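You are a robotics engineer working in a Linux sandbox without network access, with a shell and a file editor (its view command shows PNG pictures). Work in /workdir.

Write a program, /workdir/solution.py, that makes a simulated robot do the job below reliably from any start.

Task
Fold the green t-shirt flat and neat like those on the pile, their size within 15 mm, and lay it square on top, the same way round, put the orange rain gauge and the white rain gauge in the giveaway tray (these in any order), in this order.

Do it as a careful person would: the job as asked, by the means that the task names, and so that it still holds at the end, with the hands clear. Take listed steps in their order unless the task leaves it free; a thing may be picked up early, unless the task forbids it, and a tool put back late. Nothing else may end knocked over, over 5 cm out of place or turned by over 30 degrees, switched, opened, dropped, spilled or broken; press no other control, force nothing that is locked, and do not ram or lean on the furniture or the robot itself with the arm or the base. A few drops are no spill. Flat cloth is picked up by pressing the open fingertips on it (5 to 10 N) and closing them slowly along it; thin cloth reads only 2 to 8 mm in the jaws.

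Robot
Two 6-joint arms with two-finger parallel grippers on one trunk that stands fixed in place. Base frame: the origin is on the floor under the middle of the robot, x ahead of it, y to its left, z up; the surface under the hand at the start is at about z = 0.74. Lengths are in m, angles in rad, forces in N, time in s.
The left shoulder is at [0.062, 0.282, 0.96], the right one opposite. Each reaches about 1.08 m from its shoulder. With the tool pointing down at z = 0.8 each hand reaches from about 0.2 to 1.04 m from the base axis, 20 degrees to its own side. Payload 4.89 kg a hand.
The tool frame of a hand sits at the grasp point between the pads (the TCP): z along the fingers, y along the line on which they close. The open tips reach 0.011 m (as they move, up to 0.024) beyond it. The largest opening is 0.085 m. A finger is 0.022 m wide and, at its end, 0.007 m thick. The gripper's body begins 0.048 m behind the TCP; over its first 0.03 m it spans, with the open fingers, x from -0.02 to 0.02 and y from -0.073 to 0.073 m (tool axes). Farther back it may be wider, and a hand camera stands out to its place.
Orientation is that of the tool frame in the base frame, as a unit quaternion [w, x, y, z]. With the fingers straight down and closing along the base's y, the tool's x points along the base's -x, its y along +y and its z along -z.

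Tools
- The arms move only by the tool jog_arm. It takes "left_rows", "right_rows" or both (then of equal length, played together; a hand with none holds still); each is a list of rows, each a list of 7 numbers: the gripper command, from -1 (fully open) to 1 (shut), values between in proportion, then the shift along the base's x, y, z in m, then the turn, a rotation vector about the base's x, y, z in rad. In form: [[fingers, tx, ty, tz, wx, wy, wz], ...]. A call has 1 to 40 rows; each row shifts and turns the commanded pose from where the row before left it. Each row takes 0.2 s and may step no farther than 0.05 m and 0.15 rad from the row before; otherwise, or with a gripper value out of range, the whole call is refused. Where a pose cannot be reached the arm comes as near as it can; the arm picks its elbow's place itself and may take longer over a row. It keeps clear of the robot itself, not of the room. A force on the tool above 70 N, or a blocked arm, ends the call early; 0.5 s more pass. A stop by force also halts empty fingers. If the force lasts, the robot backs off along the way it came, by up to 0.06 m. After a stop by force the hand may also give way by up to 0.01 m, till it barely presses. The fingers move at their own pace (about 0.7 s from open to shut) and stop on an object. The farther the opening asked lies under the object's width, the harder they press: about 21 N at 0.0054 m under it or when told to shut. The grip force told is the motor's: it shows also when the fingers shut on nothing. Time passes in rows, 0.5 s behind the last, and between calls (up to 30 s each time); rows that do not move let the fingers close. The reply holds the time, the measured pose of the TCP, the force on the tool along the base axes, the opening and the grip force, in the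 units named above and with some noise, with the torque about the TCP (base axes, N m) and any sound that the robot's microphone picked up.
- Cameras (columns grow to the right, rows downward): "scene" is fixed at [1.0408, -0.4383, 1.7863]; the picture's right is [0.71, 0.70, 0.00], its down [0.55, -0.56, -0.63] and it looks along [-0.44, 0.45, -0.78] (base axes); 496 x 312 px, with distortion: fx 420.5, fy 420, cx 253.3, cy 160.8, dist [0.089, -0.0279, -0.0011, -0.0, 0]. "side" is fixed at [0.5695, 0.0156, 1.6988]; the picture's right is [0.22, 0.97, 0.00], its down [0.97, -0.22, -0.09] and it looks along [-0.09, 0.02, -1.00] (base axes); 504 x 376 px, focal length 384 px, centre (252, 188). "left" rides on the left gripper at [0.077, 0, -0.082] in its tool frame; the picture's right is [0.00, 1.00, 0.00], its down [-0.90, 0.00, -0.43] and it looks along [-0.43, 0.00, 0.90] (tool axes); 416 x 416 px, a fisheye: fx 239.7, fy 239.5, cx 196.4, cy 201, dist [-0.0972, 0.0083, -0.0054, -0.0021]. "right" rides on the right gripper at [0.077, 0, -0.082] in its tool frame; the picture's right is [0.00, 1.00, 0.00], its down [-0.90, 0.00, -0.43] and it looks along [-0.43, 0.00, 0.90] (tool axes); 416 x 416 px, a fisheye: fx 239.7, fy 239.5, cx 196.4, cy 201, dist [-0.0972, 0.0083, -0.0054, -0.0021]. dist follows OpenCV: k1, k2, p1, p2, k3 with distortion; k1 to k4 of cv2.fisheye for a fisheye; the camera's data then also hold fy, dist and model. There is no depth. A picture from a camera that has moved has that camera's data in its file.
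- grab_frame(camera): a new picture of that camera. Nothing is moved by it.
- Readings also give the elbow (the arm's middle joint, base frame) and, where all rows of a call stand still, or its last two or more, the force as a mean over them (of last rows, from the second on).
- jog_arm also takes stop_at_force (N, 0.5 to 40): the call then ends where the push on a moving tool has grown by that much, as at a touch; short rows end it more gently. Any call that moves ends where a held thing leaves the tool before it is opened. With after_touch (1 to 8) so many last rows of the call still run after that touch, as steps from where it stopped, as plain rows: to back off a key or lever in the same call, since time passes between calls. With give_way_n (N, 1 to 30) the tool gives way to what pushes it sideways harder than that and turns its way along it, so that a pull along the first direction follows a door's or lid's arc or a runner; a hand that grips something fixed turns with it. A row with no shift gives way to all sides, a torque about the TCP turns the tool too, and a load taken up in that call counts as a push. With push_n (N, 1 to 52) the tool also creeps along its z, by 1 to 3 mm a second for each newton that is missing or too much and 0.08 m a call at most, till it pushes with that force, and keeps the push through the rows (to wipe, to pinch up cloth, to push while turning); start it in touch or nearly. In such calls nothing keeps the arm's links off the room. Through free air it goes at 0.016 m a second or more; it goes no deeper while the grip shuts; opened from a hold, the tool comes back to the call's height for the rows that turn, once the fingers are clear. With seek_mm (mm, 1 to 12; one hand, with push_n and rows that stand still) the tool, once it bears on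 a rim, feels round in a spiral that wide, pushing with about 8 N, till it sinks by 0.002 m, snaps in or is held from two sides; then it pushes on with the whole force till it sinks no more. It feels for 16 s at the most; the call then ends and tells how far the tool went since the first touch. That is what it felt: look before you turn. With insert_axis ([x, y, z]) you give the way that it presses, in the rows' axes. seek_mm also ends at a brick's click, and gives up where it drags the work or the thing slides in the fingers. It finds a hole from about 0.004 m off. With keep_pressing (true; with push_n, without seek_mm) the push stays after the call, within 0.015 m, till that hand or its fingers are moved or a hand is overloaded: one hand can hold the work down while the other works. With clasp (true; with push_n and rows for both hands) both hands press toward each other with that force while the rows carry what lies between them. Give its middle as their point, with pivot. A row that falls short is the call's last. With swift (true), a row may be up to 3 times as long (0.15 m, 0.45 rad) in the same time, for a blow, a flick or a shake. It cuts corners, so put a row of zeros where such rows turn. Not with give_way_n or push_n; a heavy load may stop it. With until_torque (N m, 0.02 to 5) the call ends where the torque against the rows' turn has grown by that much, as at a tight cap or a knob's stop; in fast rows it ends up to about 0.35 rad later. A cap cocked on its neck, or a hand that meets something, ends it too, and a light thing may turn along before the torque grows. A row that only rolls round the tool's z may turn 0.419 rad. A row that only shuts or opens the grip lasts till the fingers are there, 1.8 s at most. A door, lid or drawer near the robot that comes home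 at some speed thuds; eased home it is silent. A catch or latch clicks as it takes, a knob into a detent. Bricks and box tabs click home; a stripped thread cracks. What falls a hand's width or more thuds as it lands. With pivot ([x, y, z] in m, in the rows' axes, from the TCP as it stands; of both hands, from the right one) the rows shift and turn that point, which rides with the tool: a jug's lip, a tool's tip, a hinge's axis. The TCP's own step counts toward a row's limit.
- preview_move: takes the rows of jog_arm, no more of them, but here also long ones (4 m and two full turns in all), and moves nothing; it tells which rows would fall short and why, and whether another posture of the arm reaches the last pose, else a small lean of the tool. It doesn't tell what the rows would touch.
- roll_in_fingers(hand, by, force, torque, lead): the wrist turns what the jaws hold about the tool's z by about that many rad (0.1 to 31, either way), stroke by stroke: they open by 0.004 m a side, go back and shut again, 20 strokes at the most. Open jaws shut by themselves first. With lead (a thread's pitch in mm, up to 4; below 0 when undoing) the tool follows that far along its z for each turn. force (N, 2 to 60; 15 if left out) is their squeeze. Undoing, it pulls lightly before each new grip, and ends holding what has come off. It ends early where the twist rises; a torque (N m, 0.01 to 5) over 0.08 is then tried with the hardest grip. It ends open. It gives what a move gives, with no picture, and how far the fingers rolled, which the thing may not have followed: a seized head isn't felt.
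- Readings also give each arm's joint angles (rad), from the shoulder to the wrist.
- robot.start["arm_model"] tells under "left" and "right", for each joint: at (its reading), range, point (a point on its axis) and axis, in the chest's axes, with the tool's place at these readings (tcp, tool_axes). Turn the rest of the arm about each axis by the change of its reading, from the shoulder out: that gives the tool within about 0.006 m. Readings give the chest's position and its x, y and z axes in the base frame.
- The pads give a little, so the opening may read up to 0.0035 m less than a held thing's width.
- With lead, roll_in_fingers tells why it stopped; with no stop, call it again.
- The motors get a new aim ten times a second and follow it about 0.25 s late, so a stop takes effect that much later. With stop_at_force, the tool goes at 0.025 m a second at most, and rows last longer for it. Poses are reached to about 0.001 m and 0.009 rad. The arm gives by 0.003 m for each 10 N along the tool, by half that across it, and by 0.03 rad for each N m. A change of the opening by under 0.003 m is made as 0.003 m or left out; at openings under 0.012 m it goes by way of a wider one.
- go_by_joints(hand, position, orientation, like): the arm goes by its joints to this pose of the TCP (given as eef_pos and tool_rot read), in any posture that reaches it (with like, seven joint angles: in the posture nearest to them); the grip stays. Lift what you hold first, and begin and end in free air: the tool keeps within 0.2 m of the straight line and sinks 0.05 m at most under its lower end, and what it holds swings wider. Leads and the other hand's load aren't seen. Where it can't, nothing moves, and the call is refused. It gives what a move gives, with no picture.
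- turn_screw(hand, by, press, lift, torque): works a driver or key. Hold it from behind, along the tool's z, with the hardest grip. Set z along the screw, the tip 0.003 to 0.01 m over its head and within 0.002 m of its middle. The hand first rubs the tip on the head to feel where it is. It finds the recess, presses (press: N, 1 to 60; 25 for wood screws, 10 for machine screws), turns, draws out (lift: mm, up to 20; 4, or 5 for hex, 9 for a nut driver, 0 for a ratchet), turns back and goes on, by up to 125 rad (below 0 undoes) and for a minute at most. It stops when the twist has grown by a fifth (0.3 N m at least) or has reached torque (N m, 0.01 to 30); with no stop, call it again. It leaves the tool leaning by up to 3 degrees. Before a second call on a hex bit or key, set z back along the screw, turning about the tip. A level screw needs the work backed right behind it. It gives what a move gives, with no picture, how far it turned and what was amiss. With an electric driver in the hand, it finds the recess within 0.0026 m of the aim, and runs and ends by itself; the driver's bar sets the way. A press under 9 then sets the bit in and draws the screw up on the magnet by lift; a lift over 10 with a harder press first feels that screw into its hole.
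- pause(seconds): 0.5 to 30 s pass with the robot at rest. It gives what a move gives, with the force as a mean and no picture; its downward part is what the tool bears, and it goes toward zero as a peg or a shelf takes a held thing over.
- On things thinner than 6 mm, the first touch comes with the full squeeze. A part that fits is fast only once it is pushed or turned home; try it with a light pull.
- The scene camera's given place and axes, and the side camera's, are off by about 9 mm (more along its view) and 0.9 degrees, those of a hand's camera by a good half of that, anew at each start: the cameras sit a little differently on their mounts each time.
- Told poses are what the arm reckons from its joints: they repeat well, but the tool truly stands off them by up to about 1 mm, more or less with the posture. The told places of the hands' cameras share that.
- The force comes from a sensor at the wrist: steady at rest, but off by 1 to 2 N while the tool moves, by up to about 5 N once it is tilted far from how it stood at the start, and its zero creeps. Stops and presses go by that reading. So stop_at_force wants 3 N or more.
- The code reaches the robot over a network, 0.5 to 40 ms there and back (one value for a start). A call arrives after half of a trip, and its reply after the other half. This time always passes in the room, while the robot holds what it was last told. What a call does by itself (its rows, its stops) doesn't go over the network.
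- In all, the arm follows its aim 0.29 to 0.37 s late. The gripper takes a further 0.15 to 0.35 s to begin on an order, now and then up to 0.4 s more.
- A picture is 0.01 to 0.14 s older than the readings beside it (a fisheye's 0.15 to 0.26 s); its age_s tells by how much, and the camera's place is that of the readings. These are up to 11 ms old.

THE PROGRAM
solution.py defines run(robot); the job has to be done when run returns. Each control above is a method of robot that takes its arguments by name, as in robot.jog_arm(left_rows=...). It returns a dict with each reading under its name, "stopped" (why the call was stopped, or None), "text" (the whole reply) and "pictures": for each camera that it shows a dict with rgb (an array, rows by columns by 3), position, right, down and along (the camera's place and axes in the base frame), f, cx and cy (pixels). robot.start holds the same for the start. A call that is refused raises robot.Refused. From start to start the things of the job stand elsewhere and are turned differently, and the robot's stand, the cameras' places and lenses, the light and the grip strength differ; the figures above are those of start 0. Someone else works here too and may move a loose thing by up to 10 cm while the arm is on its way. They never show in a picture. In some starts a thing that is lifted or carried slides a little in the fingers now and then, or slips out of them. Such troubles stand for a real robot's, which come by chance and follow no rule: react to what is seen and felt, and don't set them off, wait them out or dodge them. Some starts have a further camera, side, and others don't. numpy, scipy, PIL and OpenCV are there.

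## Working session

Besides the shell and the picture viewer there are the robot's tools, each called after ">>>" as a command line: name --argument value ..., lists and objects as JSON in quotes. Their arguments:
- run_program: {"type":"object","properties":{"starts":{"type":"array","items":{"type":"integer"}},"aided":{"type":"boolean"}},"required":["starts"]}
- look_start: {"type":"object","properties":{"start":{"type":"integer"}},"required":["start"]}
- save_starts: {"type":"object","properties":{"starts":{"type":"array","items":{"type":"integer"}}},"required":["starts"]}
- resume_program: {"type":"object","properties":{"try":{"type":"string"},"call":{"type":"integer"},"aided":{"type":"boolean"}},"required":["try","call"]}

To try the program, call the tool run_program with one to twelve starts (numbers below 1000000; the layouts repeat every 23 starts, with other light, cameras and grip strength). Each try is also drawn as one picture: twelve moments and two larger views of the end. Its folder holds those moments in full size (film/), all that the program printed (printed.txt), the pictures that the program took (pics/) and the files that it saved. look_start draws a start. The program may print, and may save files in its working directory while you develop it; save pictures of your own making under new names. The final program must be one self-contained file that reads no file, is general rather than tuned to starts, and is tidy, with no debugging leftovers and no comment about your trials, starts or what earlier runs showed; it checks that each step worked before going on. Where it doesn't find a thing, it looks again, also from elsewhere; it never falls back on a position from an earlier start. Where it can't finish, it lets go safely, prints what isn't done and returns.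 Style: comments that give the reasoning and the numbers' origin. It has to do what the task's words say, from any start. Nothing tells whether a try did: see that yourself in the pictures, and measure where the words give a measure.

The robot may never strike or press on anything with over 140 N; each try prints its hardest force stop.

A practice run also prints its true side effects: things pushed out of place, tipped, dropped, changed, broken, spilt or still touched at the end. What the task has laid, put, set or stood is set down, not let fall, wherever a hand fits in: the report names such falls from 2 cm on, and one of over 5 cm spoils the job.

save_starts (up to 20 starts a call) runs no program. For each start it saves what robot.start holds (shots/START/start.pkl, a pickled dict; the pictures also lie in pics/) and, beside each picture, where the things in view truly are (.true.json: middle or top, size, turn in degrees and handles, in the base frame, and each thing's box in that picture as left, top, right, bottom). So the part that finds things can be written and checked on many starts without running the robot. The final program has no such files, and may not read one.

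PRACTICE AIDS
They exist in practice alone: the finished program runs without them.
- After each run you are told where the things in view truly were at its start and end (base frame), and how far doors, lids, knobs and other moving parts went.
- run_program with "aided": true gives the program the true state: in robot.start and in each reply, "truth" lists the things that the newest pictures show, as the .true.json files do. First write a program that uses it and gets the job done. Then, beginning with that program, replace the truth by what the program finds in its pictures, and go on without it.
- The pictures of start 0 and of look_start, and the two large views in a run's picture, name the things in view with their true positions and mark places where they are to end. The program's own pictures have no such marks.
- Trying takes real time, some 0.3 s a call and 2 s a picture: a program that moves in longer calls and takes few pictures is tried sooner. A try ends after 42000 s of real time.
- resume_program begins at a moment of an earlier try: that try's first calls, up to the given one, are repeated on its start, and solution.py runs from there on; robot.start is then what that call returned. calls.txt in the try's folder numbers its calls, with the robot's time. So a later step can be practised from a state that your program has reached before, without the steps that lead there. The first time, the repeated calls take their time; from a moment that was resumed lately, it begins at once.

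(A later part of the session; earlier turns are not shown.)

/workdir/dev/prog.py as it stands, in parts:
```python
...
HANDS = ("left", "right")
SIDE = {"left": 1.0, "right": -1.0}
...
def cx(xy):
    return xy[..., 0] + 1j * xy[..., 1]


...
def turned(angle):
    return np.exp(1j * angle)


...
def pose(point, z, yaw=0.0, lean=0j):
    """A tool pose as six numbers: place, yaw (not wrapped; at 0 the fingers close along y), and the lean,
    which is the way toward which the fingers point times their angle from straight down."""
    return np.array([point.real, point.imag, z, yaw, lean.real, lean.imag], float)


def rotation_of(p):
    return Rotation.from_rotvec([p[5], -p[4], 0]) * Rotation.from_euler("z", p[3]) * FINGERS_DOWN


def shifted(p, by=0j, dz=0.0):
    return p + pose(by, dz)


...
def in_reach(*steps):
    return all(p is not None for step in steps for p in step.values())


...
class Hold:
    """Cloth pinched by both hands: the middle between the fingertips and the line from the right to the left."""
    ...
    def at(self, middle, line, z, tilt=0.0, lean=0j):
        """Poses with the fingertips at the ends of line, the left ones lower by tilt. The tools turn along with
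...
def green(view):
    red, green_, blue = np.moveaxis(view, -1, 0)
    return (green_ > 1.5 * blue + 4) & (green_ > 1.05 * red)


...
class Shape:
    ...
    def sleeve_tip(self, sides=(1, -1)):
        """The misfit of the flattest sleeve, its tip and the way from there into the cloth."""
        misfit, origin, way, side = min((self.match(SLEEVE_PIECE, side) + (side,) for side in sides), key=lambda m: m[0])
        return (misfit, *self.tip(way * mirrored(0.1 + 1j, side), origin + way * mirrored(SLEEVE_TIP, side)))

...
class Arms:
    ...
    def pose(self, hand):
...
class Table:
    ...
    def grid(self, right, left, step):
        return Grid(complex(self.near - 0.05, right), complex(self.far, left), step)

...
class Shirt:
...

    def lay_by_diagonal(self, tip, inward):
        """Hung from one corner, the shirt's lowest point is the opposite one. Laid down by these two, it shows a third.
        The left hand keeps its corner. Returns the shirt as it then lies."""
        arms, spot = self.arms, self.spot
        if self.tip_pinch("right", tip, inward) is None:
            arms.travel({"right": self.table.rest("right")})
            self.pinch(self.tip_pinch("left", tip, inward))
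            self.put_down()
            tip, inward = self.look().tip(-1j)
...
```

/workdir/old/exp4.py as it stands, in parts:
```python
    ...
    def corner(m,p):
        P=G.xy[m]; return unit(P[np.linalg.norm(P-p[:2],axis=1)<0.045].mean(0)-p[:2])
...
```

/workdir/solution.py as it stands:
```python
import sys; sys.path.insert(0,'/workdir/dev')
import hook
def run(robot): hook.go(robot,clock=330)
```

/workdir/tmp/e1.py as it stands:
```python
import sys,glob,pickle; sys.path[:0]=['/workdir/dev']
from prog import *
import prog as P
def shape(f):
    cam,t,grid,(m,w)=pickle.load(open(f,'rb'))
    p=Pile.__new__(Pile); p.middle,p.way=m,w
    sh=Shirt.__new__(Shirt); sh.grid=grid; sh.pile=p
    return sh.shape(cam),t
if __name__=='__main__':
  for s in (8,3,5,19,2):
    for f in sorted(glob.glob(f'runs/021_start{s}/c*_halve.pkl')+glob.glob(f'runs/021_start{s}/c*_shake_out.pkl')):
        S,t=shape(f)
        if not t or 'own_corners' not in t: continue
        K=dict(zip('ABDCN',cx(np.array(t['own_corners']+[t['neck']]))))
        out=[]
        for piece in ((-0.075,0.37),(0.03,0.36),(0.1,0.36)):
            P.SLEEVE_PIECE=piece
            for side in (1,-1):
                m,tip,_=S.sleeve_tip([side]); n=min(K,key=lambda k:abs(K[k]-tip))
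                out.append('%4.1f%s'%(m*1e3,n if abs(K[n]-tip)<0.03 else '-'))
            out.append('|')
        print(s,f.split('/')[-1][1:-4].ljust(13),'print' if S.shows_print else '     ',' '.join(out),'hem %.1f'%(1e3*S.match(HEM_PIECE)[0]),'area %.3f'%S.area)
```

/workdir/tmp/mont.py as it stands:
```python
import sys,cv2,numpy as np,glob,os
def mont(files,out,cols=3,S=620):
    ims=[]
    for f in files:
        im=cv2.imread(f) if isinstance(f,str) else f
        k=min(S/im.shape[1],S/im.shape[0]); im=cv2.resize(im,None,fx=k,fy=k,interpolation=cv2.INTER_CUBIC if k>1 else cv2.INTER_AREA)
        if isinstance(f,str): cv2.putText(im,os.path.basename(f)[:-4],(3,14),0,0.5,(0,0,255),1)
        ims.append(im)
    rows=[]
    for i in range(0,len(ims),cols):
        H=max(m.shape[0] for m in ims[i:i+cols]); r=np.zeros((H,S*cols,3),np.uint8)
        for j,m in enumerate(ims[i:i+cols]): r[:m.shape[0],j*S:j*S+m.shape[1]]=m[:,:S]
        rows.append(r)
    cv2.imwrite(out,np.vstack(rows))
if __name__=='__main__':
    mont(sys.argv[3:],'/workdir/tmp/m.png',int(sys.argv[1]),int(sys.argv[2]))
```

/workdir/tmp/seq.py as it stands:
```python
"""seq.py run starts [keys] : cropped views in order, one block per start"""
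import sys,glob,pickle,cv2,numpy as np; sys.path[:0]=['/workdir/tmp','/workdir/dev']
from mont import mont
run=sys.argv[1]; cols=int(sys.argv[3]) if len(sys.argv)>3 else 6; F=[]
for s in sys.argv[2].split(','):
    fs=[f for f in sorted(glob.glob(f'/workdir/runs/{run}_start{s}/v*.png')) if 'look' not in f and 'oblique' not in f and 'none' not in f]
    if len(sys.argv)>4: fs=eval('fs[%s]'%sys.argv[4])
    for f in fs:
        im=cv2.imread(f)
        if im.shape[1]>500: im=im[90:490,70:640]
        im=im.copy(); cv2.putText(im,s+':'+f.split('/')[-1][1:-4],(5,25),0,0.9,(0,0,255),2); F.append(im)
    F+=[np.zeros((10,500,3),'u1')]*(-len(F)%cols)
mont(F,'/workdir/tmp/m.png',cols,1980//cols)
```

>>> run_program --starts '[42,43,51,54,56,40]' --aided true

```text
start 42: the program ran to its end; ended at 406 s after 213 calls; force stops 0; side effects: none; picture: runs/022_start42/film.png
truly, at the start (base frame, m): green t-shirt middle [0.951, -0.34, 0.766], its own corners (two of the hem, then the upper outer ends) [[0.909, -0.382, 0.746], [0.916, -0.329, 0.742], [0.973, -0.367, 0.741], [0.894, -0.205, 0.747]], the middle of its top edge [0.974, -0.289, 0.742], 20% lying open; orange rain gauge middle [0.792, 0.138, 0.788], turned -138.0 degrees; giveaway tray top [0.813, -0.059, 0.744], turned 168.0 degrees; white rain gauge middle [0.901, 0.107, 0.788], turned -134.0 degrees; giveaway tray middle [0.813, -0.059, 0.76], turned 168.0 degrees
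truly, at the end (base frame, m): green t-shirt middle [0.921, -0.079, 0.75], its own corners (two of the hem, then the upper outer ends) [[0.995, 0.144, 0.755], [0.808, -0.009, 0.754], [1.015, -0.297, 0.768], [0.732, 0.045, 0.742]], the middle of its top edge [0.823, -0.224, 0.743], 54% lying open; orange rain gauge middle [0.871, 0.405, 0.788], turned -138.0 degrees; giveaway tray top [0.726, 0.384, 0.744], turned -180.0 degrees; white rain gauge middle [0.946, 0.405, 0.788], turned -134.0 degrees; giveaway tray middle [0.726, 0.384, 0.76], turned -180.0 degrees; folded green t-shirt middle [0.926, -0.691, 0.792], turned -71.0 degrees; folded green t-shirt middle [0.93, -0.683, 0.771], turned -70.0 degrees; folded green t-shirt middle [0.928, -0.688, 0.75], turned -73.0 degrees

start 43: the program ran to its end; ended at 334 s after 181 calls; force stops 0; side effects: none; picture: runs/022_start43/film.png
truly, at the start (base frame, m): green t-shirt middle [0.891, 0.088, 0.766], its own corners (two of the hem, then the upper outer ends) [[0.841, 0.055, 0.746], [0.858, 0.106, 0.742], [0.907, 0.057, 0.741], [0.863, 0.231, 0.747]], the middle of its top edge [0.923, 0.133, 0.742], 20% lying open; orange rain gauge middle [0.773, 0.302, 0.788], turned 61.0 degrees; giveaway tray top [0.725, 0.464, 0.744], turned -90.0 degrees; white rain gauge middle [0.917, 0.445, 0.788], turned 84.0 degrees; giveaway tray middle [0.725, 0.464, 0.76], turned -90.0 degrees
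truly, at the end (base frame, m): green t-shirt middle [0.932, 0.059, 0.749], its own corners (two of the hem, then the upper outer ends) [[0.986, 0.26, 0.762], [1.033, 0.17, 0.754], [1.008, -0.163, 0.763], [0.721, 0.179, 0.747]], the middle of its top edge [0.823, -0.087, 0.742], 56% lying open; orange rain gauge middle [0.904, 0.744, 0.788], turned 61.0 degrees; giveaway tray top [0.68, 0.724, 0.744], turned -90.0 degrees; white rain gauge middle [0.827, 0.744, 0.788], turned 84.0 degrees; giveaway tray middle [0.68, 0.724, 0.76], turned -90.0 degrees; folded green t-shirt middle [0.925, -0.366, 0.792], turned -99.0 degrees; folded green t-shirt middle [0.929, -0.367, 0.771], turned -97.0 degrees; folded green t-shirt middle [0.923, -0.375, 0.75], turned -100.0 degrees

start 51: the program ran to its end; ended at 392 s after 209 calls; force stops 0; side effects: none; picture: runs/022_start51/film.png
truly, at the start (base frame, m): green t-shirt middle [0.924, -0.192, 0.766], its own corners (two of the hem, then the upper outer ends) [[0.865, -0.201, 0.746], [0.901, -0.162, 0.742], [0.925, -0.227, 0.741], [0.957, -0.05, 0.747]], the middle of its top edge [0.972, -0.164, 0.742], 20% lying open; orange rain gauge middle [0.752, 0.37, 0.788], turned -165.0 degrees; giveaway tray top [0.766, 0.077, 0.744], turned -77.0 degrees; white rain gauge middle [0.922, 0.323, 0.788], turned -155.0 degrees; folded green t-shirt middle [0.931, -0.56, 0.792], turned -93.0 degrees; folded green t-shirt middle [0.936, -0.557, 0.771], turned -92.0 degrees; folded green t-shirt middle [0.93, -0.565, 0.75], turned -95.0 degrees; giveaway tray middle [0.766, 0.077, 0.76], turned -77.0 degrees
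truly, at the end (base frame, m): green t-shirt middle [0.914, -0.049, 0.75], its own corners (two of the hem, then the upper outer ends) [[0.997, 0.156, 0.774], [0.797, 0.01, 0.762], [1.012, -0.276, 0.766], [0.717, 0.075, 0.741]], the middle of its top edge [0.815, -0.193, 0.746], 53% lying open; orange rain gauge middle [0.83, 0.504, 0.788], turned -164.0 degrees; giveaway tray top [0.683, 0.484, 0.744], turned -90.0 degrees; white rain gauge middle [0.904, 0.503, 0.788], turned -155.0 degrees; giveaway tray middle [0.683, 0.484, 0.76], turned -90.0 degrees; folded green t-shirt middle [0.931, -0.56, 0.792], turned -93.0 degrees; folded green t-shirt middle [0.936, -0.557, 0.771], turned -92.0 degrees; folded green t-shirt middle [0.93, -0.565, 0.75], turned -95.0 degrees

start 54: the program ran to its end; ended at 385 s after 221 calls; force stops 0; side effects: none; picture: runs/022_start54/film.png
truly, at the start (base frame, m): green t-shirt middle [0.48, -0.209, 0.766], its own corners (two of the hem, then the upper outer ends) [[0.425, -0.232, 0.746], [0.451, -0.185, 0.742], [0.489, -0.243, 0.741], [0.479, -0.063, 0.747]], the middle of its top edge [0.52, -0.171, 0.742], 20% lying open; orange rain gauge middle [0.666, -0.016, 0.788], turned -6.0 degrees; giveaway tray top [0.501, 0.221, 0.744], turned 179.0 degrees; white rain gauge middle [0.566, -0.039, 0.788], turned 158.0 degrees; giveaway tray middle [0.501, 0.221, 0.76], turned 179.0 degrees; brochure box middle [0.845, 0.27, 0.785], turned -86.0 degrees; sticker box middle [0.845, 0.05, 0.765], turned -97.0 degrees; folded green t-shirt middle [0.466, -0.72, 0.792], turned -67.0 degrees; folded green t-shirt middle [0.469, -0.714, 0.771], turned -66.0 degrees; folded green t-shirt middle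 [0.466, -0.72, 0.75], turned -69.0 degrees
truly, at the end (base frame, m): green t-shirt middle [0.541, -0.044, 0.746], its own corners (two of the hem, then the upper outer ends) [[0.338, -0.202, 0.742], [0.346, 0.115, 0.742], [0.631, 0.211, 0.751], [0.643, -0.299, 0.756]], the middle of its top edge [0.531, -0.047, 0.746], 69% lying open; orange rain gauge middle [0.482, 0.452, 0.788], turned 0.0 degrees; giveaway tray top [0.333, 0.433, 0.744], turned 180.0 degrees; white rain gauge middle [0.556, 0.452, 0.788], turned 157.0 degrees; giveaway tray middle [0.333, 0.433, 0.76], turned 180.0 degrees; folded green t-shirt middle [0.466, -0.72, 0.792], turned -67.0 degrees; folded green t-shirt middle [0.469, -0.714, 0.771], turned -66.0 degrees; folded green t-shirt middle [0.466, -0.72, 0.75], turned -69.0 degrees

start 56: the program ran to its end; ended at 393 s after 197 calls; force stops 0; side effects: none; picture: runs/022_start56/film.png
truly, at the start (base frame, m): green t-shirt middle [0.453, 0.086, 0.766], its own corners (two of the hem, then the upper outer ends) [[0.405, 0.051, 0.746], [0.419, 0.102, 0.742], [0.47, 0.056, 0.741], [0.416, 0.228, 0.747]], the middle of its top edge [0.482, 0.133, 0.742], 20% lying open; orange rain gauge middle [0.525, 0.214, 0.788], turned -180.0 degrees; giveaway tray top [0.353, 0.317, 0.744], turned -111.0 degrees; white rain gauge middle [0.644, 0.336, 0.788], turned -29.0 degrees; giveaway tray middle [0.353, 0.317, 0.76], turned -111.0 degrees; folded green t-shirt middle [0.469, -0.315, 0.792], turned -69.0 degrees
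truly, at the end (base frame, m): green t-shirt middle [0.56, 0.088, 0.748], its own corners (two of the hem, then the upper outer ends) [[0.642, -0.146, 0.742], [0.423, 0.036, 0.754], [0.628, 0.317, 0.781], [0.374, -0.047, 0.745]], the middle of its top edge [0.459, 0.228, 0.742], 54% lying open; orange rain gauge middle [0.556, 0.754, 0.788], turned -180.0 degrees; giveaway tray top [0.335, 0.733, 0.744], turned -90.0 degrees; white rain gauge middle [0.48, 0.753, 0.788], turned -29.0 degrees; folded green t-shirt middle [0.469, -0.315, 0.792], turned -69.0 degrees; folded green t-shirt middle [0.472, -0.309, 0.771], turned -68.0 degrees; folded green t-shirt middle [0.47, -0.314, 0.75], turned -71.0 degrees; giveaway tray middle [0.335, 0.733, 0.76], turned -90.0 degrees; brochure box middle [0.845, 0.57, 0.785], turned -86.0 degrees

start 40: the program ran to its end; ended at 333 s after 192 calls; force stops 0; side effects: show pile was pushed out of place; picture: runs/022_start40/film.png
truly, at the start (base frame, m): green t-shirt middle [0.518, -0.363, 0.766], its own corners (two of the hem, then the upper outer ends) [[0.468, -0.396, 0.746], [0.485, -0.345, 0.742], [0.534, -0.394, 0.741], [0.49, -0.22, 0.747]], the middle of its top edge [0.55, -0.318, 0.742], 20% lying open; orange rain gauge middle [0.696, 0.056, 0.788], turned 91.0 degrees; giveaway tray top [0.415, 0.051, 0.744], turned 144.0 degrees; white rain gauge middle [0.68, 0.145, 0.788], turned -158.0 degrees; giveaway tray middle [0.415, 0.051, 0.76], turned 144.0 degrees; brochure box middle [0.895, 0.22, 0.785], turned -86.0 degrees
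truly, at the end (base frame, m): green t-shirt middle [0.49, -0.009, 0.747], its own corners (two of the hem, then the upper outer ends) [[0.665, -0.149, 0.742], [0.35, -0.097, 0.742], [0.326, -0.014, 0.747], [0.701, -0.006, 0.741]], the middle of its top edge [0.485, -0.114, 0.746], 51% lying open; orange rain gauge middle [0.559, 0.404, 0.788], turned 94.0 degrees; giveaway tray top [0.339, 0.384, 0.744], turned -180.0 degrees; white rain gauge middle [0.484, 0.405, 0.788], turned -135.0 degrees; folded green t-shirt middle [0.598, -0.403, 0.792], turned -114.0 degrees; folded green t-shirt middle [0.603, -0.4, 0.771], turned -113.0 degrees; folded green t-shirt middle [0.595, -0.402, 0.75], turned -115.0 degrees; giveaway tray middle [0.339, 0.384, 0.76], turned -180.0 degrees
```

```bash
cd /workdir; for s in 42 43 51 54 56 40; do echo == $s; grep -n "SETBACK\|CRASH\|HALF\|FLAW\|RESULT\|OUTLINE\|SLIDE" runs/022_start$s/log.txt | cut -c1-200; ls runs/022_start$s/*.pkl | xargs -n1 basename | sed 's/.pkl//;s/lay_by_diagonal/diag/' | tr '\n' ' '; echo; done
```

```text
== 42
129:SETBACK ('no free sleeve shows beside the hem',) halve>shake_out
187:SETBACK ('no free sleeve shows beside the hem',) halve>shake_out
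193:CRASH Traceback (most recent call last):
c01_look c02_halve c03_diag c04_diag c05_diag c06_diag c07_diag c08_diag c09_diag c10_diag c11_halve c12_halve c13_diag c14_diag c15_diag c16_diag c17_diag c18_diag c19_diag c20_diag 
== 43
101:SETBACK ('an arm fell short',) halve>lay_by_hem>drag_down
157:SETBACK ('no free sleeve shows beside the hem',) halve>shake_out
163:CRASH Traceback (most recent call last):
c01_look c02_look c03_halve c04_diag c05_diag c06_halve c07_halve c08_diag c09_diag c10_diag c11_diag c12_diag c13_diag c14_diag c15_diag 
== 51
127:SETBACK ('no free sleeve shows beside the hem',) halve>shake_out
185:SETBACK ('no free sleeve shows beside the hem',) halve>shake_out
191:CRASH Traceback (most recent call last):
c01_look c02_halve c03_diag c04_diag c05_diag c06_diag c07_diag c08_diag c09_diag c10_diag c11_halve c12_halve c13_diag c14_diag c15_diag c16_diag c17_diag c18_diag c19_diag c20_diag 
== 54
114:HALF no below 0.030 bow 0.0013 skew -0.003 [0.25  0.253 0.258 0.256]
117:SETBACK ('an arm fell short',) halve>lay_by_hem>hang
128:SETBACK ('an arm fell short',) halve>shake_out>lay_by_diagonal>pinch>travel
141:SETBACK ('the shirt hung short, so it was not held by a corner',) halve>shake_out>lay_by_diagonal
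197:SETBACK ('no free sleeve shows beside the hem',) halve>shake_out
203:CRASH Traceback (most recent call last):
c01_look c02_look c03_halve c04_diag c05_diag c06_halve c07_halve c08_halve c09_halve c10_halve c11_halve c12_diag c13_halve c14_diag c15_diag c16_diag c17_diag c18_diag c19_diag c20_diag c21_diag 
== 56
89:SETBACK ('an arm fell short',) halve>shake_out>drag_down
112:SETBACK ('the shirt hung short, so it was not held by a corner',) halve>shake_out>lay_by_diagonal
123:SETBACK ('the shirt hung short, so it was not held by a corner',) halve>shake_out>lay_by_diagonal
181:SETBACK ('no free sleeve shows beside the hem',) halve>shake_out
187:CRASH Traceback (most recent call last):
c01_look c02_halve c03_diag c04_diag c05_halve c06_diag c07_diag c08_diag c09_halve c10_diag c11_halve c12_halve c13_diag c14_diag c15_diag c16_diag c17_diag c18_diag c19_diag c20_diag 
== 40
128:SETBACK ('no free sleeve shows beside the hem',) halve>shake_out
153:SETBACK ('an arm fell short',) halve>shake_out>release
167:HALF ok below 0.029 bow 0.0011 skew 0.007 [0.248 0.249 0.247 0.239]
170:HALF ok below 0.029 bow 0.0011 skew 0.007 [0.248 0.249 0.247 0.239]
171:SLIDE to 0.600-0.392j -0.40
178:CRASH Traceback (most recent call last):
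c01_look c02_look c03_halve c04_diag c05_diag c06_diag c07_diag c08_diag c09_diag c10_diag c11_diag c12_halve c13_halve c14_diag c15_diag c16_halve c17_halve 
```

```bash
cd /workdir && python tmp/seq.py 022 42,43,51,54,56,40 7 :7
```

```text
(no output)
```

View /workdir/tmp/m.png

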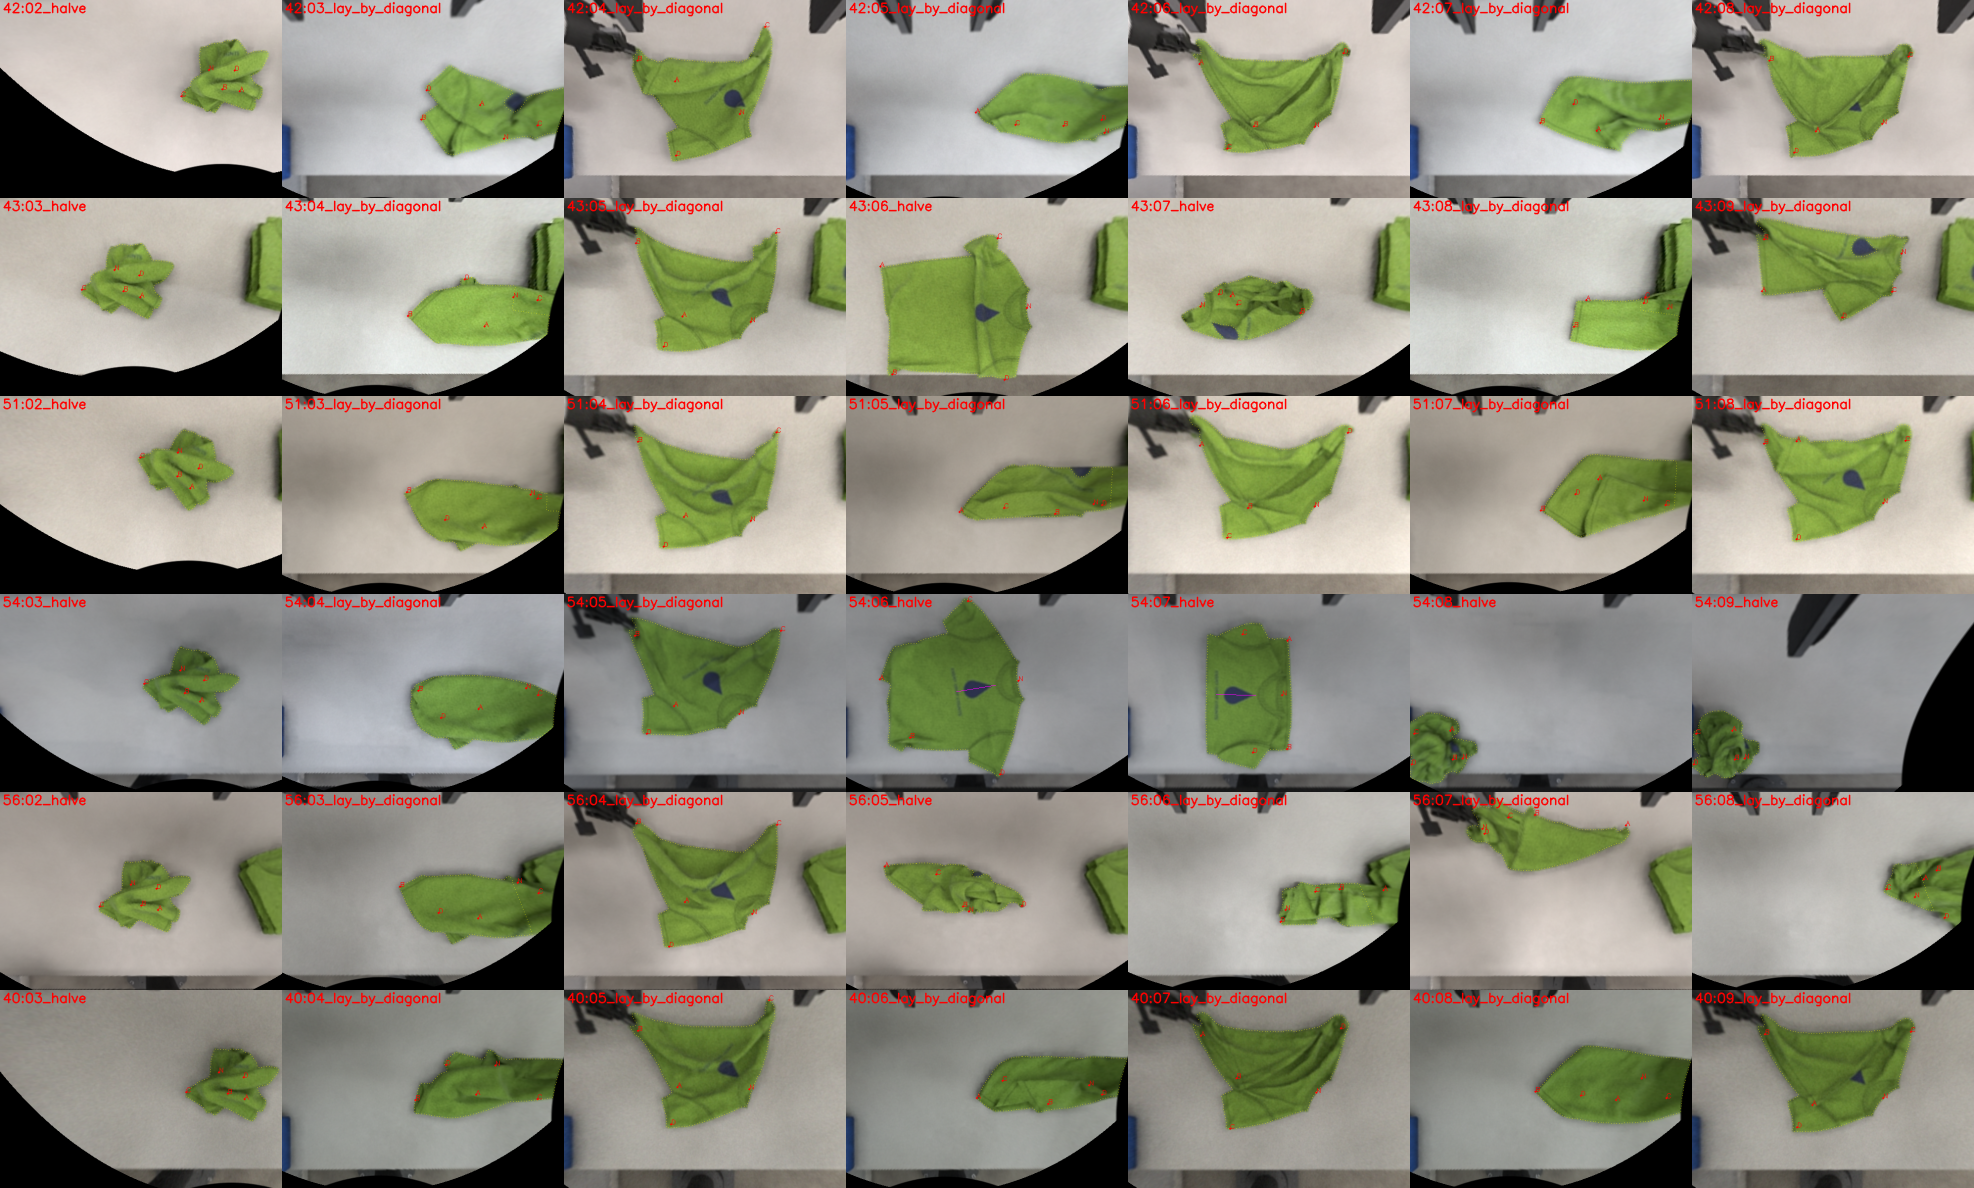

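```bash
cd /workdir && cat > tmp/e6.py <<'EOF'
import sys,glob,pickle,re; sys.path[:0]=['/workdir/dev','/workdir/tmp']
from e1 import *
for d in sorted(glob.glob('runs/022_*')):
    near,left=[float(x) for x in re.findall(r'TABLE (\S+) (\S+)',open(d+'/log.txt').read())[0]]
    for f in sorted(glob.glob(d+'/c*_lay_by_diagonal.pkl')):
        cam=pickle.load(open(f,'rb'))[0]
        S,t=shape(f); spot=S.grid.corner.imag-0.48
        if cam['position'][1]>spot: continue
        K=dict(zip('ABDCN',cx(np.array(t['own_corners']+[t['neck']]))))
        m,tip,_=S.sleeve_tip(); n=min(K,key=lambda k:abs(K[k]-tip))
        v=S.view; mask=ndimage.binary_fill_holes(green(v)); r=(v[...,2]+3)/(v[...,1]+3); 
        print(d[-2:],f.split('/')[-1][1:3],'print' if S.shows_print else '     ','%.1f%s'%(m*1e3,n if abs(K[n]-tip)<0.03 else '-'),'dy %.3f'%(tip.imag-spot+0.05),'b/g cloth %.2f'%np.median(r[green(v)]),'table %.2f'%np.median(r[~mask&(v.sum(-1)>0)]),'top',np.round(np.sort(r[mask])[[-30,-90,-300]],2))
EOF
python tmp/e6.py; for s in 43:101 54:117 54:128 56:89 40:153; do echo == $s; sed -n "$((${s#*:}-3)),$((${s#*:}+3))p" runs/022_start${s%:*}/log.txt | cut -c1-200; done
```

```text
40 05       8.2D dy 0.111 b/g cloth 0.42 table 0.95 top [1.41 1.37 1.3 ]
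40 07       3.6C dy 0.125 b/g cloth 0.41 table 0.95 top [0.65 0.64 0.62]
40 09       4.2D dy 0.117 b/g cloth 0.41 table 0.95 top [1.38 1.33 0.92]
40 11       3.9C dy 0.121 b/g cloth 0.41 table 0.95 top [0.65 0.64 0.62]
40 15 print 3.9D dy 0.125 b/g cloth 0.41 table 0.95 top [1.43 1.4  1.37]
42 04 print 12.2D dy 0.095 b/g cloth 0.43 table 0.97 top [1.43 1.41 1.4 ]
42 06       4.8C dy 0.133 b/g cloth 0.44 table 0.97 top [0.65 0.65 0.63]
42 08       4.5D dy 0.126 b/g cloth 0.43 table 0.97 top [1.34 1.24 0.65]
42 10       3.0C dy 0.144 b/g cloth 0.44 table 0.97 top [0.65 0.64 0.63]
42 14       3.6D dy 0.123 b/g cloth 0.43 table 0.97 top [1.39 1.32 0.95]
42 16       3.0C dy 0.170 b/g cloth 0.43 table 0.97 top [0.65 0.65 0.63]
42 18       3.0D dy 0.117 b/g cloth 0.43 table 0.97 top [1.37 1.12 0.65]
42 20       3.7C dy 0.137 b/g cloth 0.44 table 0.97 top [0.65 0.65 0.62]
43 05 print 4.7D dy 0.139 b/g cloth 0.43 table 0.95 top [1.39 1.37 1.32]
43 09       12.6D dy -0.025 b/g cloth 0.44 table 0.95 top [1.3  1.27 1.24]
43 11       4.5C dy 0.143 b/g cloth 0.43 table 0.95 top [1.29 1.27 1.25]
43 13       3.8D dy 0.127 b/g cloth 0.43 table 0.95 top [1.37 1.31 1.26]
43 15       3.8C dy 0.132 b/g cloth 0.43 table 0.95 top [1.28 1.27 1.24]
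51 04       4.1D dy 0.134 b/g cloth 0.43 table 0.94 top [1.38 1.36 1.3 ]
51 06       3.5C dy 0.135 b/g cloth 0.43 table 0.94 top [0.65 0.65 0.64]
51 08       3.6D dy 0.117 b/g cloth 0.42 table 0.94 top [1.37 1.35 1.32]
51 10       3.6C dy 0.190 b/g cloth 0.42 table 0.94 top [0.65 0.65 0.64]
51 14       3.2D dy 0.141 b/g cloth 0.42 table 0.94 top [1.17 0.86 0.65]
51 16       3.6C dy 0.128 b/g cloth 0.42 table 0.94 top [0.65 0.65 0.64]
51 18       2.7D dy 0.136 b/g cloth 0.42 table 0.94 top [1.3  1.07 0.65]
51 20       4.2C dy 0.136 b/g cloth 0.42 table 0.94 top [0.65 0.65 0.64]
54 05 print 3.9D dy 0.186 b/g cloth 0.44 table 1.01 top [1.5  1.49 1.46]
54 15       6.2C dy 0.145 b/g cloth 0.44 table 1.01 top [0.65 0.64 0.63]
54 17       13.2A dy -0.149 b/g cloth 0.44 table 1.01 top [0.65 0.64 0.63]
54 19       4.0C dy -0.139 b/g cloth 0.45 table 1.01 top [1.45 1.3  0.71]
54 21       13.1B dy 0.183 b/g cloth 0.44 table 1.01 top [0.65 0.64 0.62]
56 04 print 3.5D dy 0.118 b/g cloth 0.43 table 0.96 top [1.4  1.39 1.37]
56 07       11.9- dy 0.253 b/g cloth 0.44 table 0.96 top [1.3  1.28 1.26]
56 14       3.7D dy -0.005 b/g cloth 0.43 table 0.96 top [1.29 1.28 1.27]
56 16       4.7C dy 0.126 b/g cloth 0.43 table 0.96 top [1.29 1.29 1.27]
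56 18       11.1A dy -0.142 b/g cloth 0.42 table 0.96 top [1.3  1.29 1.27]
56 20       3.9C dy -0.161 b/g cloth 0.43 table 0.96 top [1.3  1.29 1.26]
== 43:101
  jog#121 t=164.6 halve>lay_by_hem>pinch>travel L [0.909 0.348 0.766] 0.0032 R [0.623 0.328 0.766] 0.0041 F 10 5  
  jog#122 t=168.7 halve>lay_by_hem>hang L [ 0.954 -0.075  1.244] 0.0032 R [ 0.682 -0.089  1.259] 0.0041 F 1 1  
  jog#123 t=172.5 halve>lay_by_hem>drag_down L [0.973 0.302 0.815] 0.0032 R [0.68  0.316 0.804] 0.0041 F 1 1  
SETBACK ('an arm fell short',) halve>lay_by_hem>drag_down
Once more: an arm fell short
  jog#124 t=174.3 halve>put_down L [0.953 0.302 0.875] 0.0500 R [0.68  0.316 0.804] 0.0041 F 1 1  
  jog#125 t=176.9 halve>put_down L [0.75  0.637 1.04 ] 0.0504 R [0.68  0.316 0.803] 0.0041 F 1 1  
== 54:117
HALF no below 0.030 bow 0.0013 skew -0.003 [0.25  0.253 0.258 0.256]
  jog#142 t=196.2 halve>lay_by_hem>pinch>travel L [ 0.594 -0.085  0.767] 0.0032 R [ 0.303 -0.085  0.766] 0.0080 F 11 14  
  jog#143 t=200.0 halve>lay_by_hem>hang L [0.592 0.274 1.232] 0.0032 R [0.295 0.276 1.238] 0.0041 F 1 0  
SETBACK ('an arm fell short',) halve>lay_by_hem>hang
Once more: an arm fell short
  jog#144 t=201.8 halve>put_down L [0.573 0.275 1.291] 0.0500 R [0.296 0.276 1.238] 0.0041 F 1 1  
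  jog#145 t=203.1 halve>put_down L [0.499 0.42  1.041] 0.0500 R [0.295 0.276 1.238] 0.0041 F 1 1  
== 54:128
  jog#150 t=211.0 halve>look>view>travel L [0.5  0.42 1.04] 0.0500 R [0.304 0.297 1.129] 0.0848 F 0 1  
SHIRT halve open 0.17 own [[0.337, 0.252, 0.747], [0.25, 0.245, 0.816], [0.234, 0.37, 0.748], [0.328, 0.362, 0.741]] neck [0.253, 0.216, 0.741] top 0.85
  jog#152 t=212.9 halve>shake_out>lay_by_diagonal>pinch>travel L [0.5   0.42  1.041] 0.0500 R [0.238 0.354 0.868] 0.0448 F 1 0  
SETBACK ('an arm fell short',) halve>shake_out>lay_by_diagonal>pinch>travel
Once more: an arm fell short
  jog#153 t=214.1 halve>put_down L [0.484 0.42  1.09 ] 0.0500 R [0.238 0.354 0.868] 0.0448 F 1 0  
  jog#154 t=215.0 halve>put_down L [0.5   0.419 1.04 ] 0.0500 R [0.238 0.354 0.868] 0.0448 F 0 1  
== 56:89
  jog#105 t=151.0 halve>shake_out>hang L [0.828 0.354 1.242] 0.0028 R [0.749 0.073 1.287] 0.0040 F 1 1  
  jog#106 t=152.8 halve>shake_out>touches L [0.835 0.381 1.243] 0.0028 R [0.744 0.05  1.293] 0.0040 F 1 1  
  jog#107 t=156.5 halve>shake_out>drag_down L [0.384 0.381 0.819] 0.0028 R [0.293 0.054 0.815] 0.0040 F 1 1  
SETBACK ('an arm fell short',) halve>shake_out>drag_down
Once more: an arm fell short
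  jog#108 t=158.7 halve>put_down L [0.364 0.382 0.879] 0.0500 R [0.293 0.054 0.815] 0.0040 F 1 0  
  jog#109 t=160.2 halve>put_down L [0.5   0.648 1.04 ] 0.0500 R [0.293 0.054 0.815] 0.0040 F 1 0  
== 40:153
  jog#170 t=288.1 halve>shake_out>touches L [0.872 0.196 1.243] 0.0040 R [ 0.782 -0.132  1.294] 0.0052 F 2 0  
  jog#171 t=292.5 halve>shake_out>drag_down L [0.345 0.196 0.776] 0.0040 R [ 0.259 -0.131  0.775] 0.0052 F 2 1  
  jog#172 t=294.1 halve>shake_out>release L [0.345 0.196 0.776] 0.0380 R [ 0.259 -0.131  0.793] 0.0380 F 1 1  
SETBACK ('an arm fell short',) halve>shake_out>release
Once more: an arm fell short
  jog#173 t=295.5 halve>put_down L [0.344 0.195 0.777] 0.0501 R [ 0.258 -0.131  0.793] 0.0380 F 1 1  
  jog#174 t=297.0 halve>put_down L [0.499 0.421 1.039] 0.0501 R [ 0.259 -0.131  0.793] 0.0380 F 1 1  
```

```bash
cd /workdir; python - <<'EOF'
import sys,cv2,glob,pickle; sys.path[:0]=['tmp']
from mont import mont
F=[]
for s in (8,10,19):
    st=pickle.load(open(f'shots/{s}/start.pkl','rb'))
    for k in ('scene','side'):
        if k in st['pictures']: F.append(st['pictures'][k]['rgb'][:,:,::-1].copy())
mont(F[:4],'tmp/m.png',2,900)
EOF
grep -rl preview_move old tmp dev | head; ls runs/015*/*.pkl | head -3
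```

```text
runs/015_start0/prev.pkl
runs/015_start11/prev.pkl
runs/015_start13/prev.pkl
```

View /workdir/tmp/m.png

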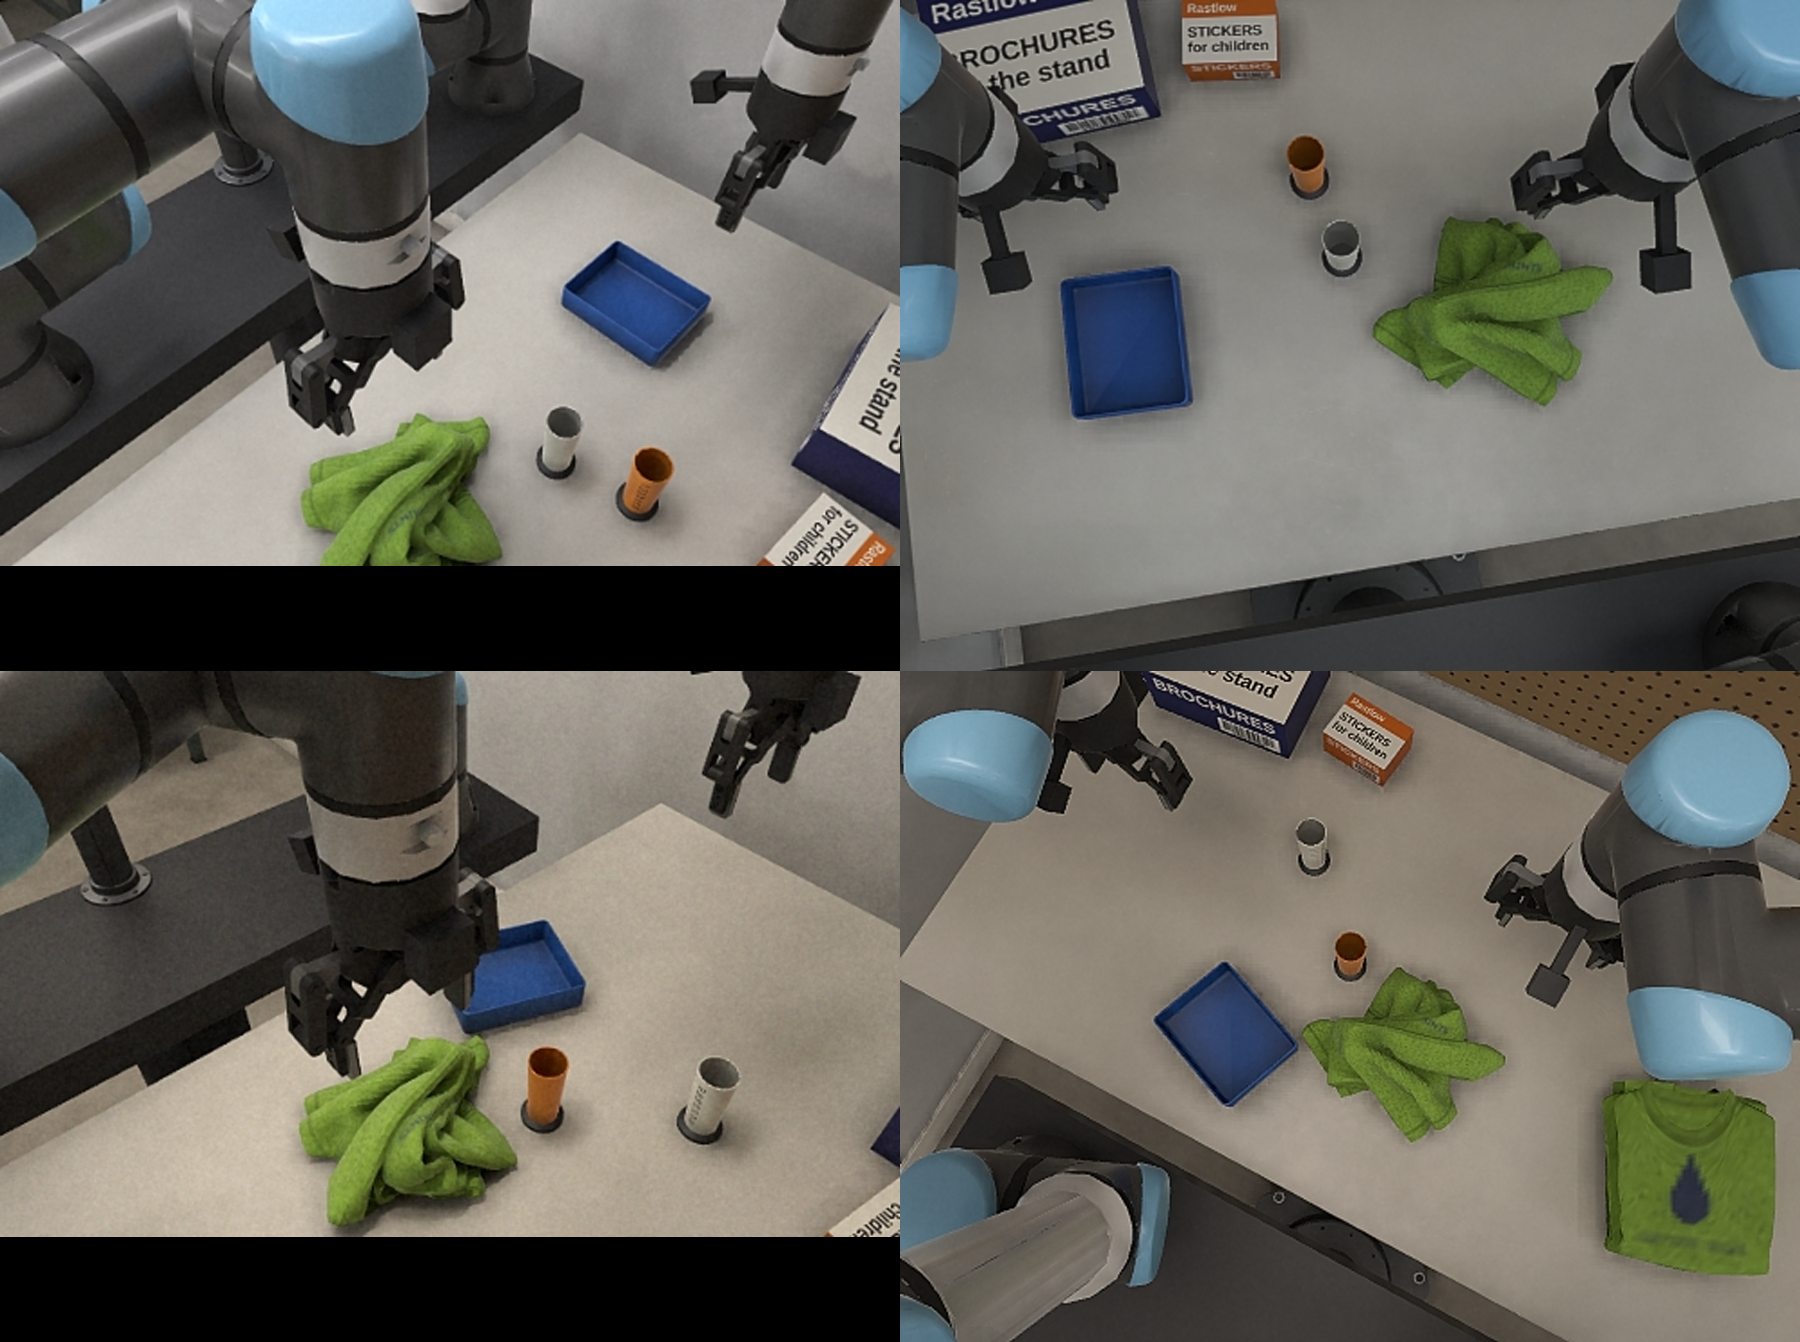

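```bash
cd /workdir && python - <<'EOF'
import pickle
d=pickle.load(open('runs/015_start0/prev.pkl','rb')); print(type(d),len(d))
seen=set()
for x in d:
    t=str(x)[-420:]
    k=t[-60:]
    if k not in seen and len(seen)<4: seen.add(k); print(str(x)[:900],'\n')
EOF
grep -n "preview" -B8 -A6 runs/015_start0/solution.py | head -60
```

```text
<class 'list'> 60
([{'left': array([ 0.89279565, -0.0769375 ,  0.9       , -1.83719498, -0.19987188,
        0.00715774]), 'right': array([ 0.45307753, -0.06119047,  0.9       ,  1.19042691,  0.39974375,
       -0.01431548])}, {'left': array([ 0.88779886, -0.07675856,  0.9       , -1.83719498, -0.19987188,
        0.00715774]), 'right': array([ 0.45807432, -0.06136942,  0.9       ,  1.19042691,  0.39974375,
       -0.01431548])}, {'left': array([ 0.88280206, -0.07657961,  0.9       , -1.83719498, -0.19987188,
        0.00715774]), 'right': array([ 0.46307112, -0.06154836,  0.9       ,  1.19042691,  0.39974375,
       -0.01431548])}, {'left': array([ 0.87780526, -0.07640067,  0.9       , -1.83719498, -0.19987188,
        0.00715774]), 'right': array([ 0.46806792, -0.0617273 ,  0.9       ,  1.19042691,  0.39974375,
       -0.01431548])}, {'left': array([ 0.87280847, -0.07622172,  0.9       , -1.83719498, -0 

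11-    for k in range(60):
12-        m=complex(rng.uniform(0.45,0.8),rng.uniform(-0.15,0.15)); w=1j*np.exp(1j*rng.uniform(-1.75,1.75)); yaw={h:rng.uniform(-1.9,1.9) for h in HANDS}
13-        lean={h:-SIDE[h]*vec(w)*rng.choice([0,0,0.2,0.4]) for h in HANDS}; g=rng.choice([0.0,0.045,0.085])
14-        rows={h:[] for h in HANDS}; poses=[]
15-        for d in np.arange(0.44,0.06,-0.01): poses.append({h:pose(P3(m+SIDE[h]*w*d/2,0.9),yaw[h],lean[h]) for h in HANDS})
16-        for h in HANDS:
17-            prev=a.pose(h)
18-            for p in poses: p=p[h]; rows[h].append([1-2*g/0.085,*(p-prev)[:3],*(rotation_of(p)*rotation_of(prev).inv()).as_rotvec()]); prev=p
19:        try: r=robot.preview_move(left_rows=np.array(rows['left']).tolist(),right_rows=np.array(rows['right']).tolist())
20-        except robot.Refused as e: r={'text':'REF '+str(e)}
21-        out.append((poses,g,{k:v for k,v in r.items() if k!='pictures'}))
22-    pickle.dump(out,open('prev.pkl','wb'))
23-    a.move({'right':leaned('right',P3(c,1.1),0),'left':pose([0.5,0.5,1.1])}); piles(a,'start')
24-    if S in (0,9):
25-        n=1j*u; yaw=np.angle(n); lean=0.25*vec(n) if S==0 else (0,0); g=lambda d,z:pose(P3(c+n*d,z),yaw,lean)
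```

```bash
cd /workdir && python - <<'EOF'
import pickle
d=pickle.load(open('runs/015_start0/prev.pkl','rb'))
for x in d[:3]: print(str(x[2])[:700],'\n')
EOF
```

```text
{'stopped': None, 'text': 'left hand would fall short: row 1, 2, 3, 4, 5, 6, 7, 8, 9, 10, 11, 12, 13, 14, 15, 16, 17, 18, 19, 20, 21, 22, 23, 24, 25 (row 1: joint 3 at its end (1 is at the shoulder); short by 0.114 m and 0.419 rad; another posture of the arm reaches the last pose)', 'left hand would fall short': 'row 1, 2, 3, 4, 5, 6, 7, 8, 9, 10, 11, 12, 13, 14, 15, 16, 17, 18, 19, 20, 21, 22, 23, 24, 25 (row 1: joint 3 at its end (1 is at the shoulder); short by 0.114 m and 0.419 rad; another posture of the arm reaches the last pose)', 'truth': [{'name': 'green t-shirt', 'centre': [0.683, -0.087, 0.766], 'corners': [[0.803, -0.074, 0.743], [0.698, 0.062, 0.748], [0.555, -0.096, 0.745], [0. 

{'stopped': None, 'text': 'right hand would fall short: row 1, 2, 3, 4, 5, 6, 7, 8, 9, 10, 11, 12 (row 1: joint 3 at its end (1 is at the shoulder); short by 0.062 m and 0.244 rad; another posture of the arm reaches the last pose)', 'right hand would fall short': 'row 1, 2, 3, 4, 5, 6, 7, 8, 9, 10, 11, 12 (row 1: joint 3 at its end (1 is at the shoulder); short by 0.062 m and 0.244 rad; another posture of the arm reaches the last pose)', 'truth': [{'name': 'green t-shirt', 'centre': [0.683, -0.087, 0.766], 'corners': [[0.803, -0.074, 0.743], [0.698, 0.062, 0.748], [0.555, -0.096, 0.745], [0.665, -0.219, 0.77]], 'top_z': 0.82, 'own_corners': [[0.625, -0.099, 0.746], [0.659, -0.058, 0.742], [0 

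{'stopped': None, 'text': 'every row is in reach', 'every row is in reach': '', 'truth': [{'name': 'green t-shirt', 'centre': [0.683, -0.087, 0.766], 'corners': [[0.803, -0.074, 0.743], [0.698, 0.062, 0.748], [0.555, -0.096, 0.745], [0.665, -0.219, 0.77]], 'top_z': 0.82, 'own_corners': [[0.625, -0.099, 0.746], [0.659, -0.058, 0.742], [0.687, -0.122, 0.741], [0.709, 0.057, 0.747]], 'lies_open': 0.21, 'neck': [0.73, -0.057, 0.742]}, {'name': 'orange rain gauge', 'centre': [0.677, 0.161, 0.788], 'size': [0.048, 0.048, 0.095], 'yaw': 152.0, 'tilt': 0, 'foot_top_z': [0.74, 0.835]}, {'name': 'giveaway tray', 'top': [0.5, 0.247, 0.744], 'size': [0.148, 0.118], 'yaw': -96.0}, {'name': 'white rain ga 
```

```bash
cd /workdir && cat > solution.py <<'EOF'
import sys,pickle,os; sys.path.insert(0,'/workdir/dev')
from prog import *
def run(robot):
    S=int(os.getcwd().split('start')[-1]); rng=np.random.default_rng(S); a=Arms(robot); out=[]
    rest={h:pose(complex(0.55,0.55*SIDE[h]),1.04) for h in HANDS}
    def prev(poses,g,tag):
        rows={h:[] for h in HANDS}
        for h in HANDS:
            q=a.pose(h)
            for p in poses: p=p[h]; rows[h].append([1-2*g/0.085,*(p-q)[:3],*(rotation_of(p)*rotation_of(q).inv()).as_rotvec()]); q=p
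        try: r=robot.preview_move(left_rows=np.array(rows['left']).tolist(),right_rows=np.array(rows['right']).tolist())['text']
        except robot.Refused as e: r='REF '+str(e)
        out.append((tag,poses,g,r))
    for k in range(110):
        h=HANDS[k%2]; y=SIDE[h]*rng.uniform(-0.35,0.75); z=rng.choice([0.765,0.78,0.8,0.82,0.85,0.88,0.92,1.0,1.1,1.25]); yaw=rng.choice([0,0,0,0.8,-0.8,1.57,-1.57]); lean=rng.choice([0,0,-0.3,-0.5,0.2,0.3j,-0.3j])+0j
        poses=[{**rest,h:pose(complex(x,y),z,yaw,lean)} for x in np.arange(0.42,0.11,-0.008)]
        prev(poses,rng.choice([0.0,0.04]),'beam '+h)
    for k in range(110):
        x=rng.uniform(0.42,0.85); z=rng.choice([0.755,0.8,1.0,1.24]); s=rng.choice([1,1,1,-1]); span=rng.uniform(0.18,0.33); line=span*turned(np.pi/2-s*rng.uniform(1.1,1.75)); lean=rng.choice([0,0,-0.5j,0.17,0.34])+0j
        hold=Hold({h:pose(x+SIDE[h]*line/2,0.76,rng.choice([0,0,0,0.4,-0.4,1.57,-1.57])) for h in HANDS})
        poses=[hold.at(complex(x,s*y),line,z,lean=lean) for y in np.arange(-0.08,0.46,0.015)]
        n=next((i for i,p in enumerate(poses) if not in_reach(p)),len(poses)); poses=poses[:n]
        if n>3: prev([{h:shifted(p,0.2j*SIDE[h]) for h,p in poses[0].items()}]+poses,0.004,'arms')
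    pickle.dump(out,open('prev.pkl','wb'))
EOF
```

```text
(no output)
```

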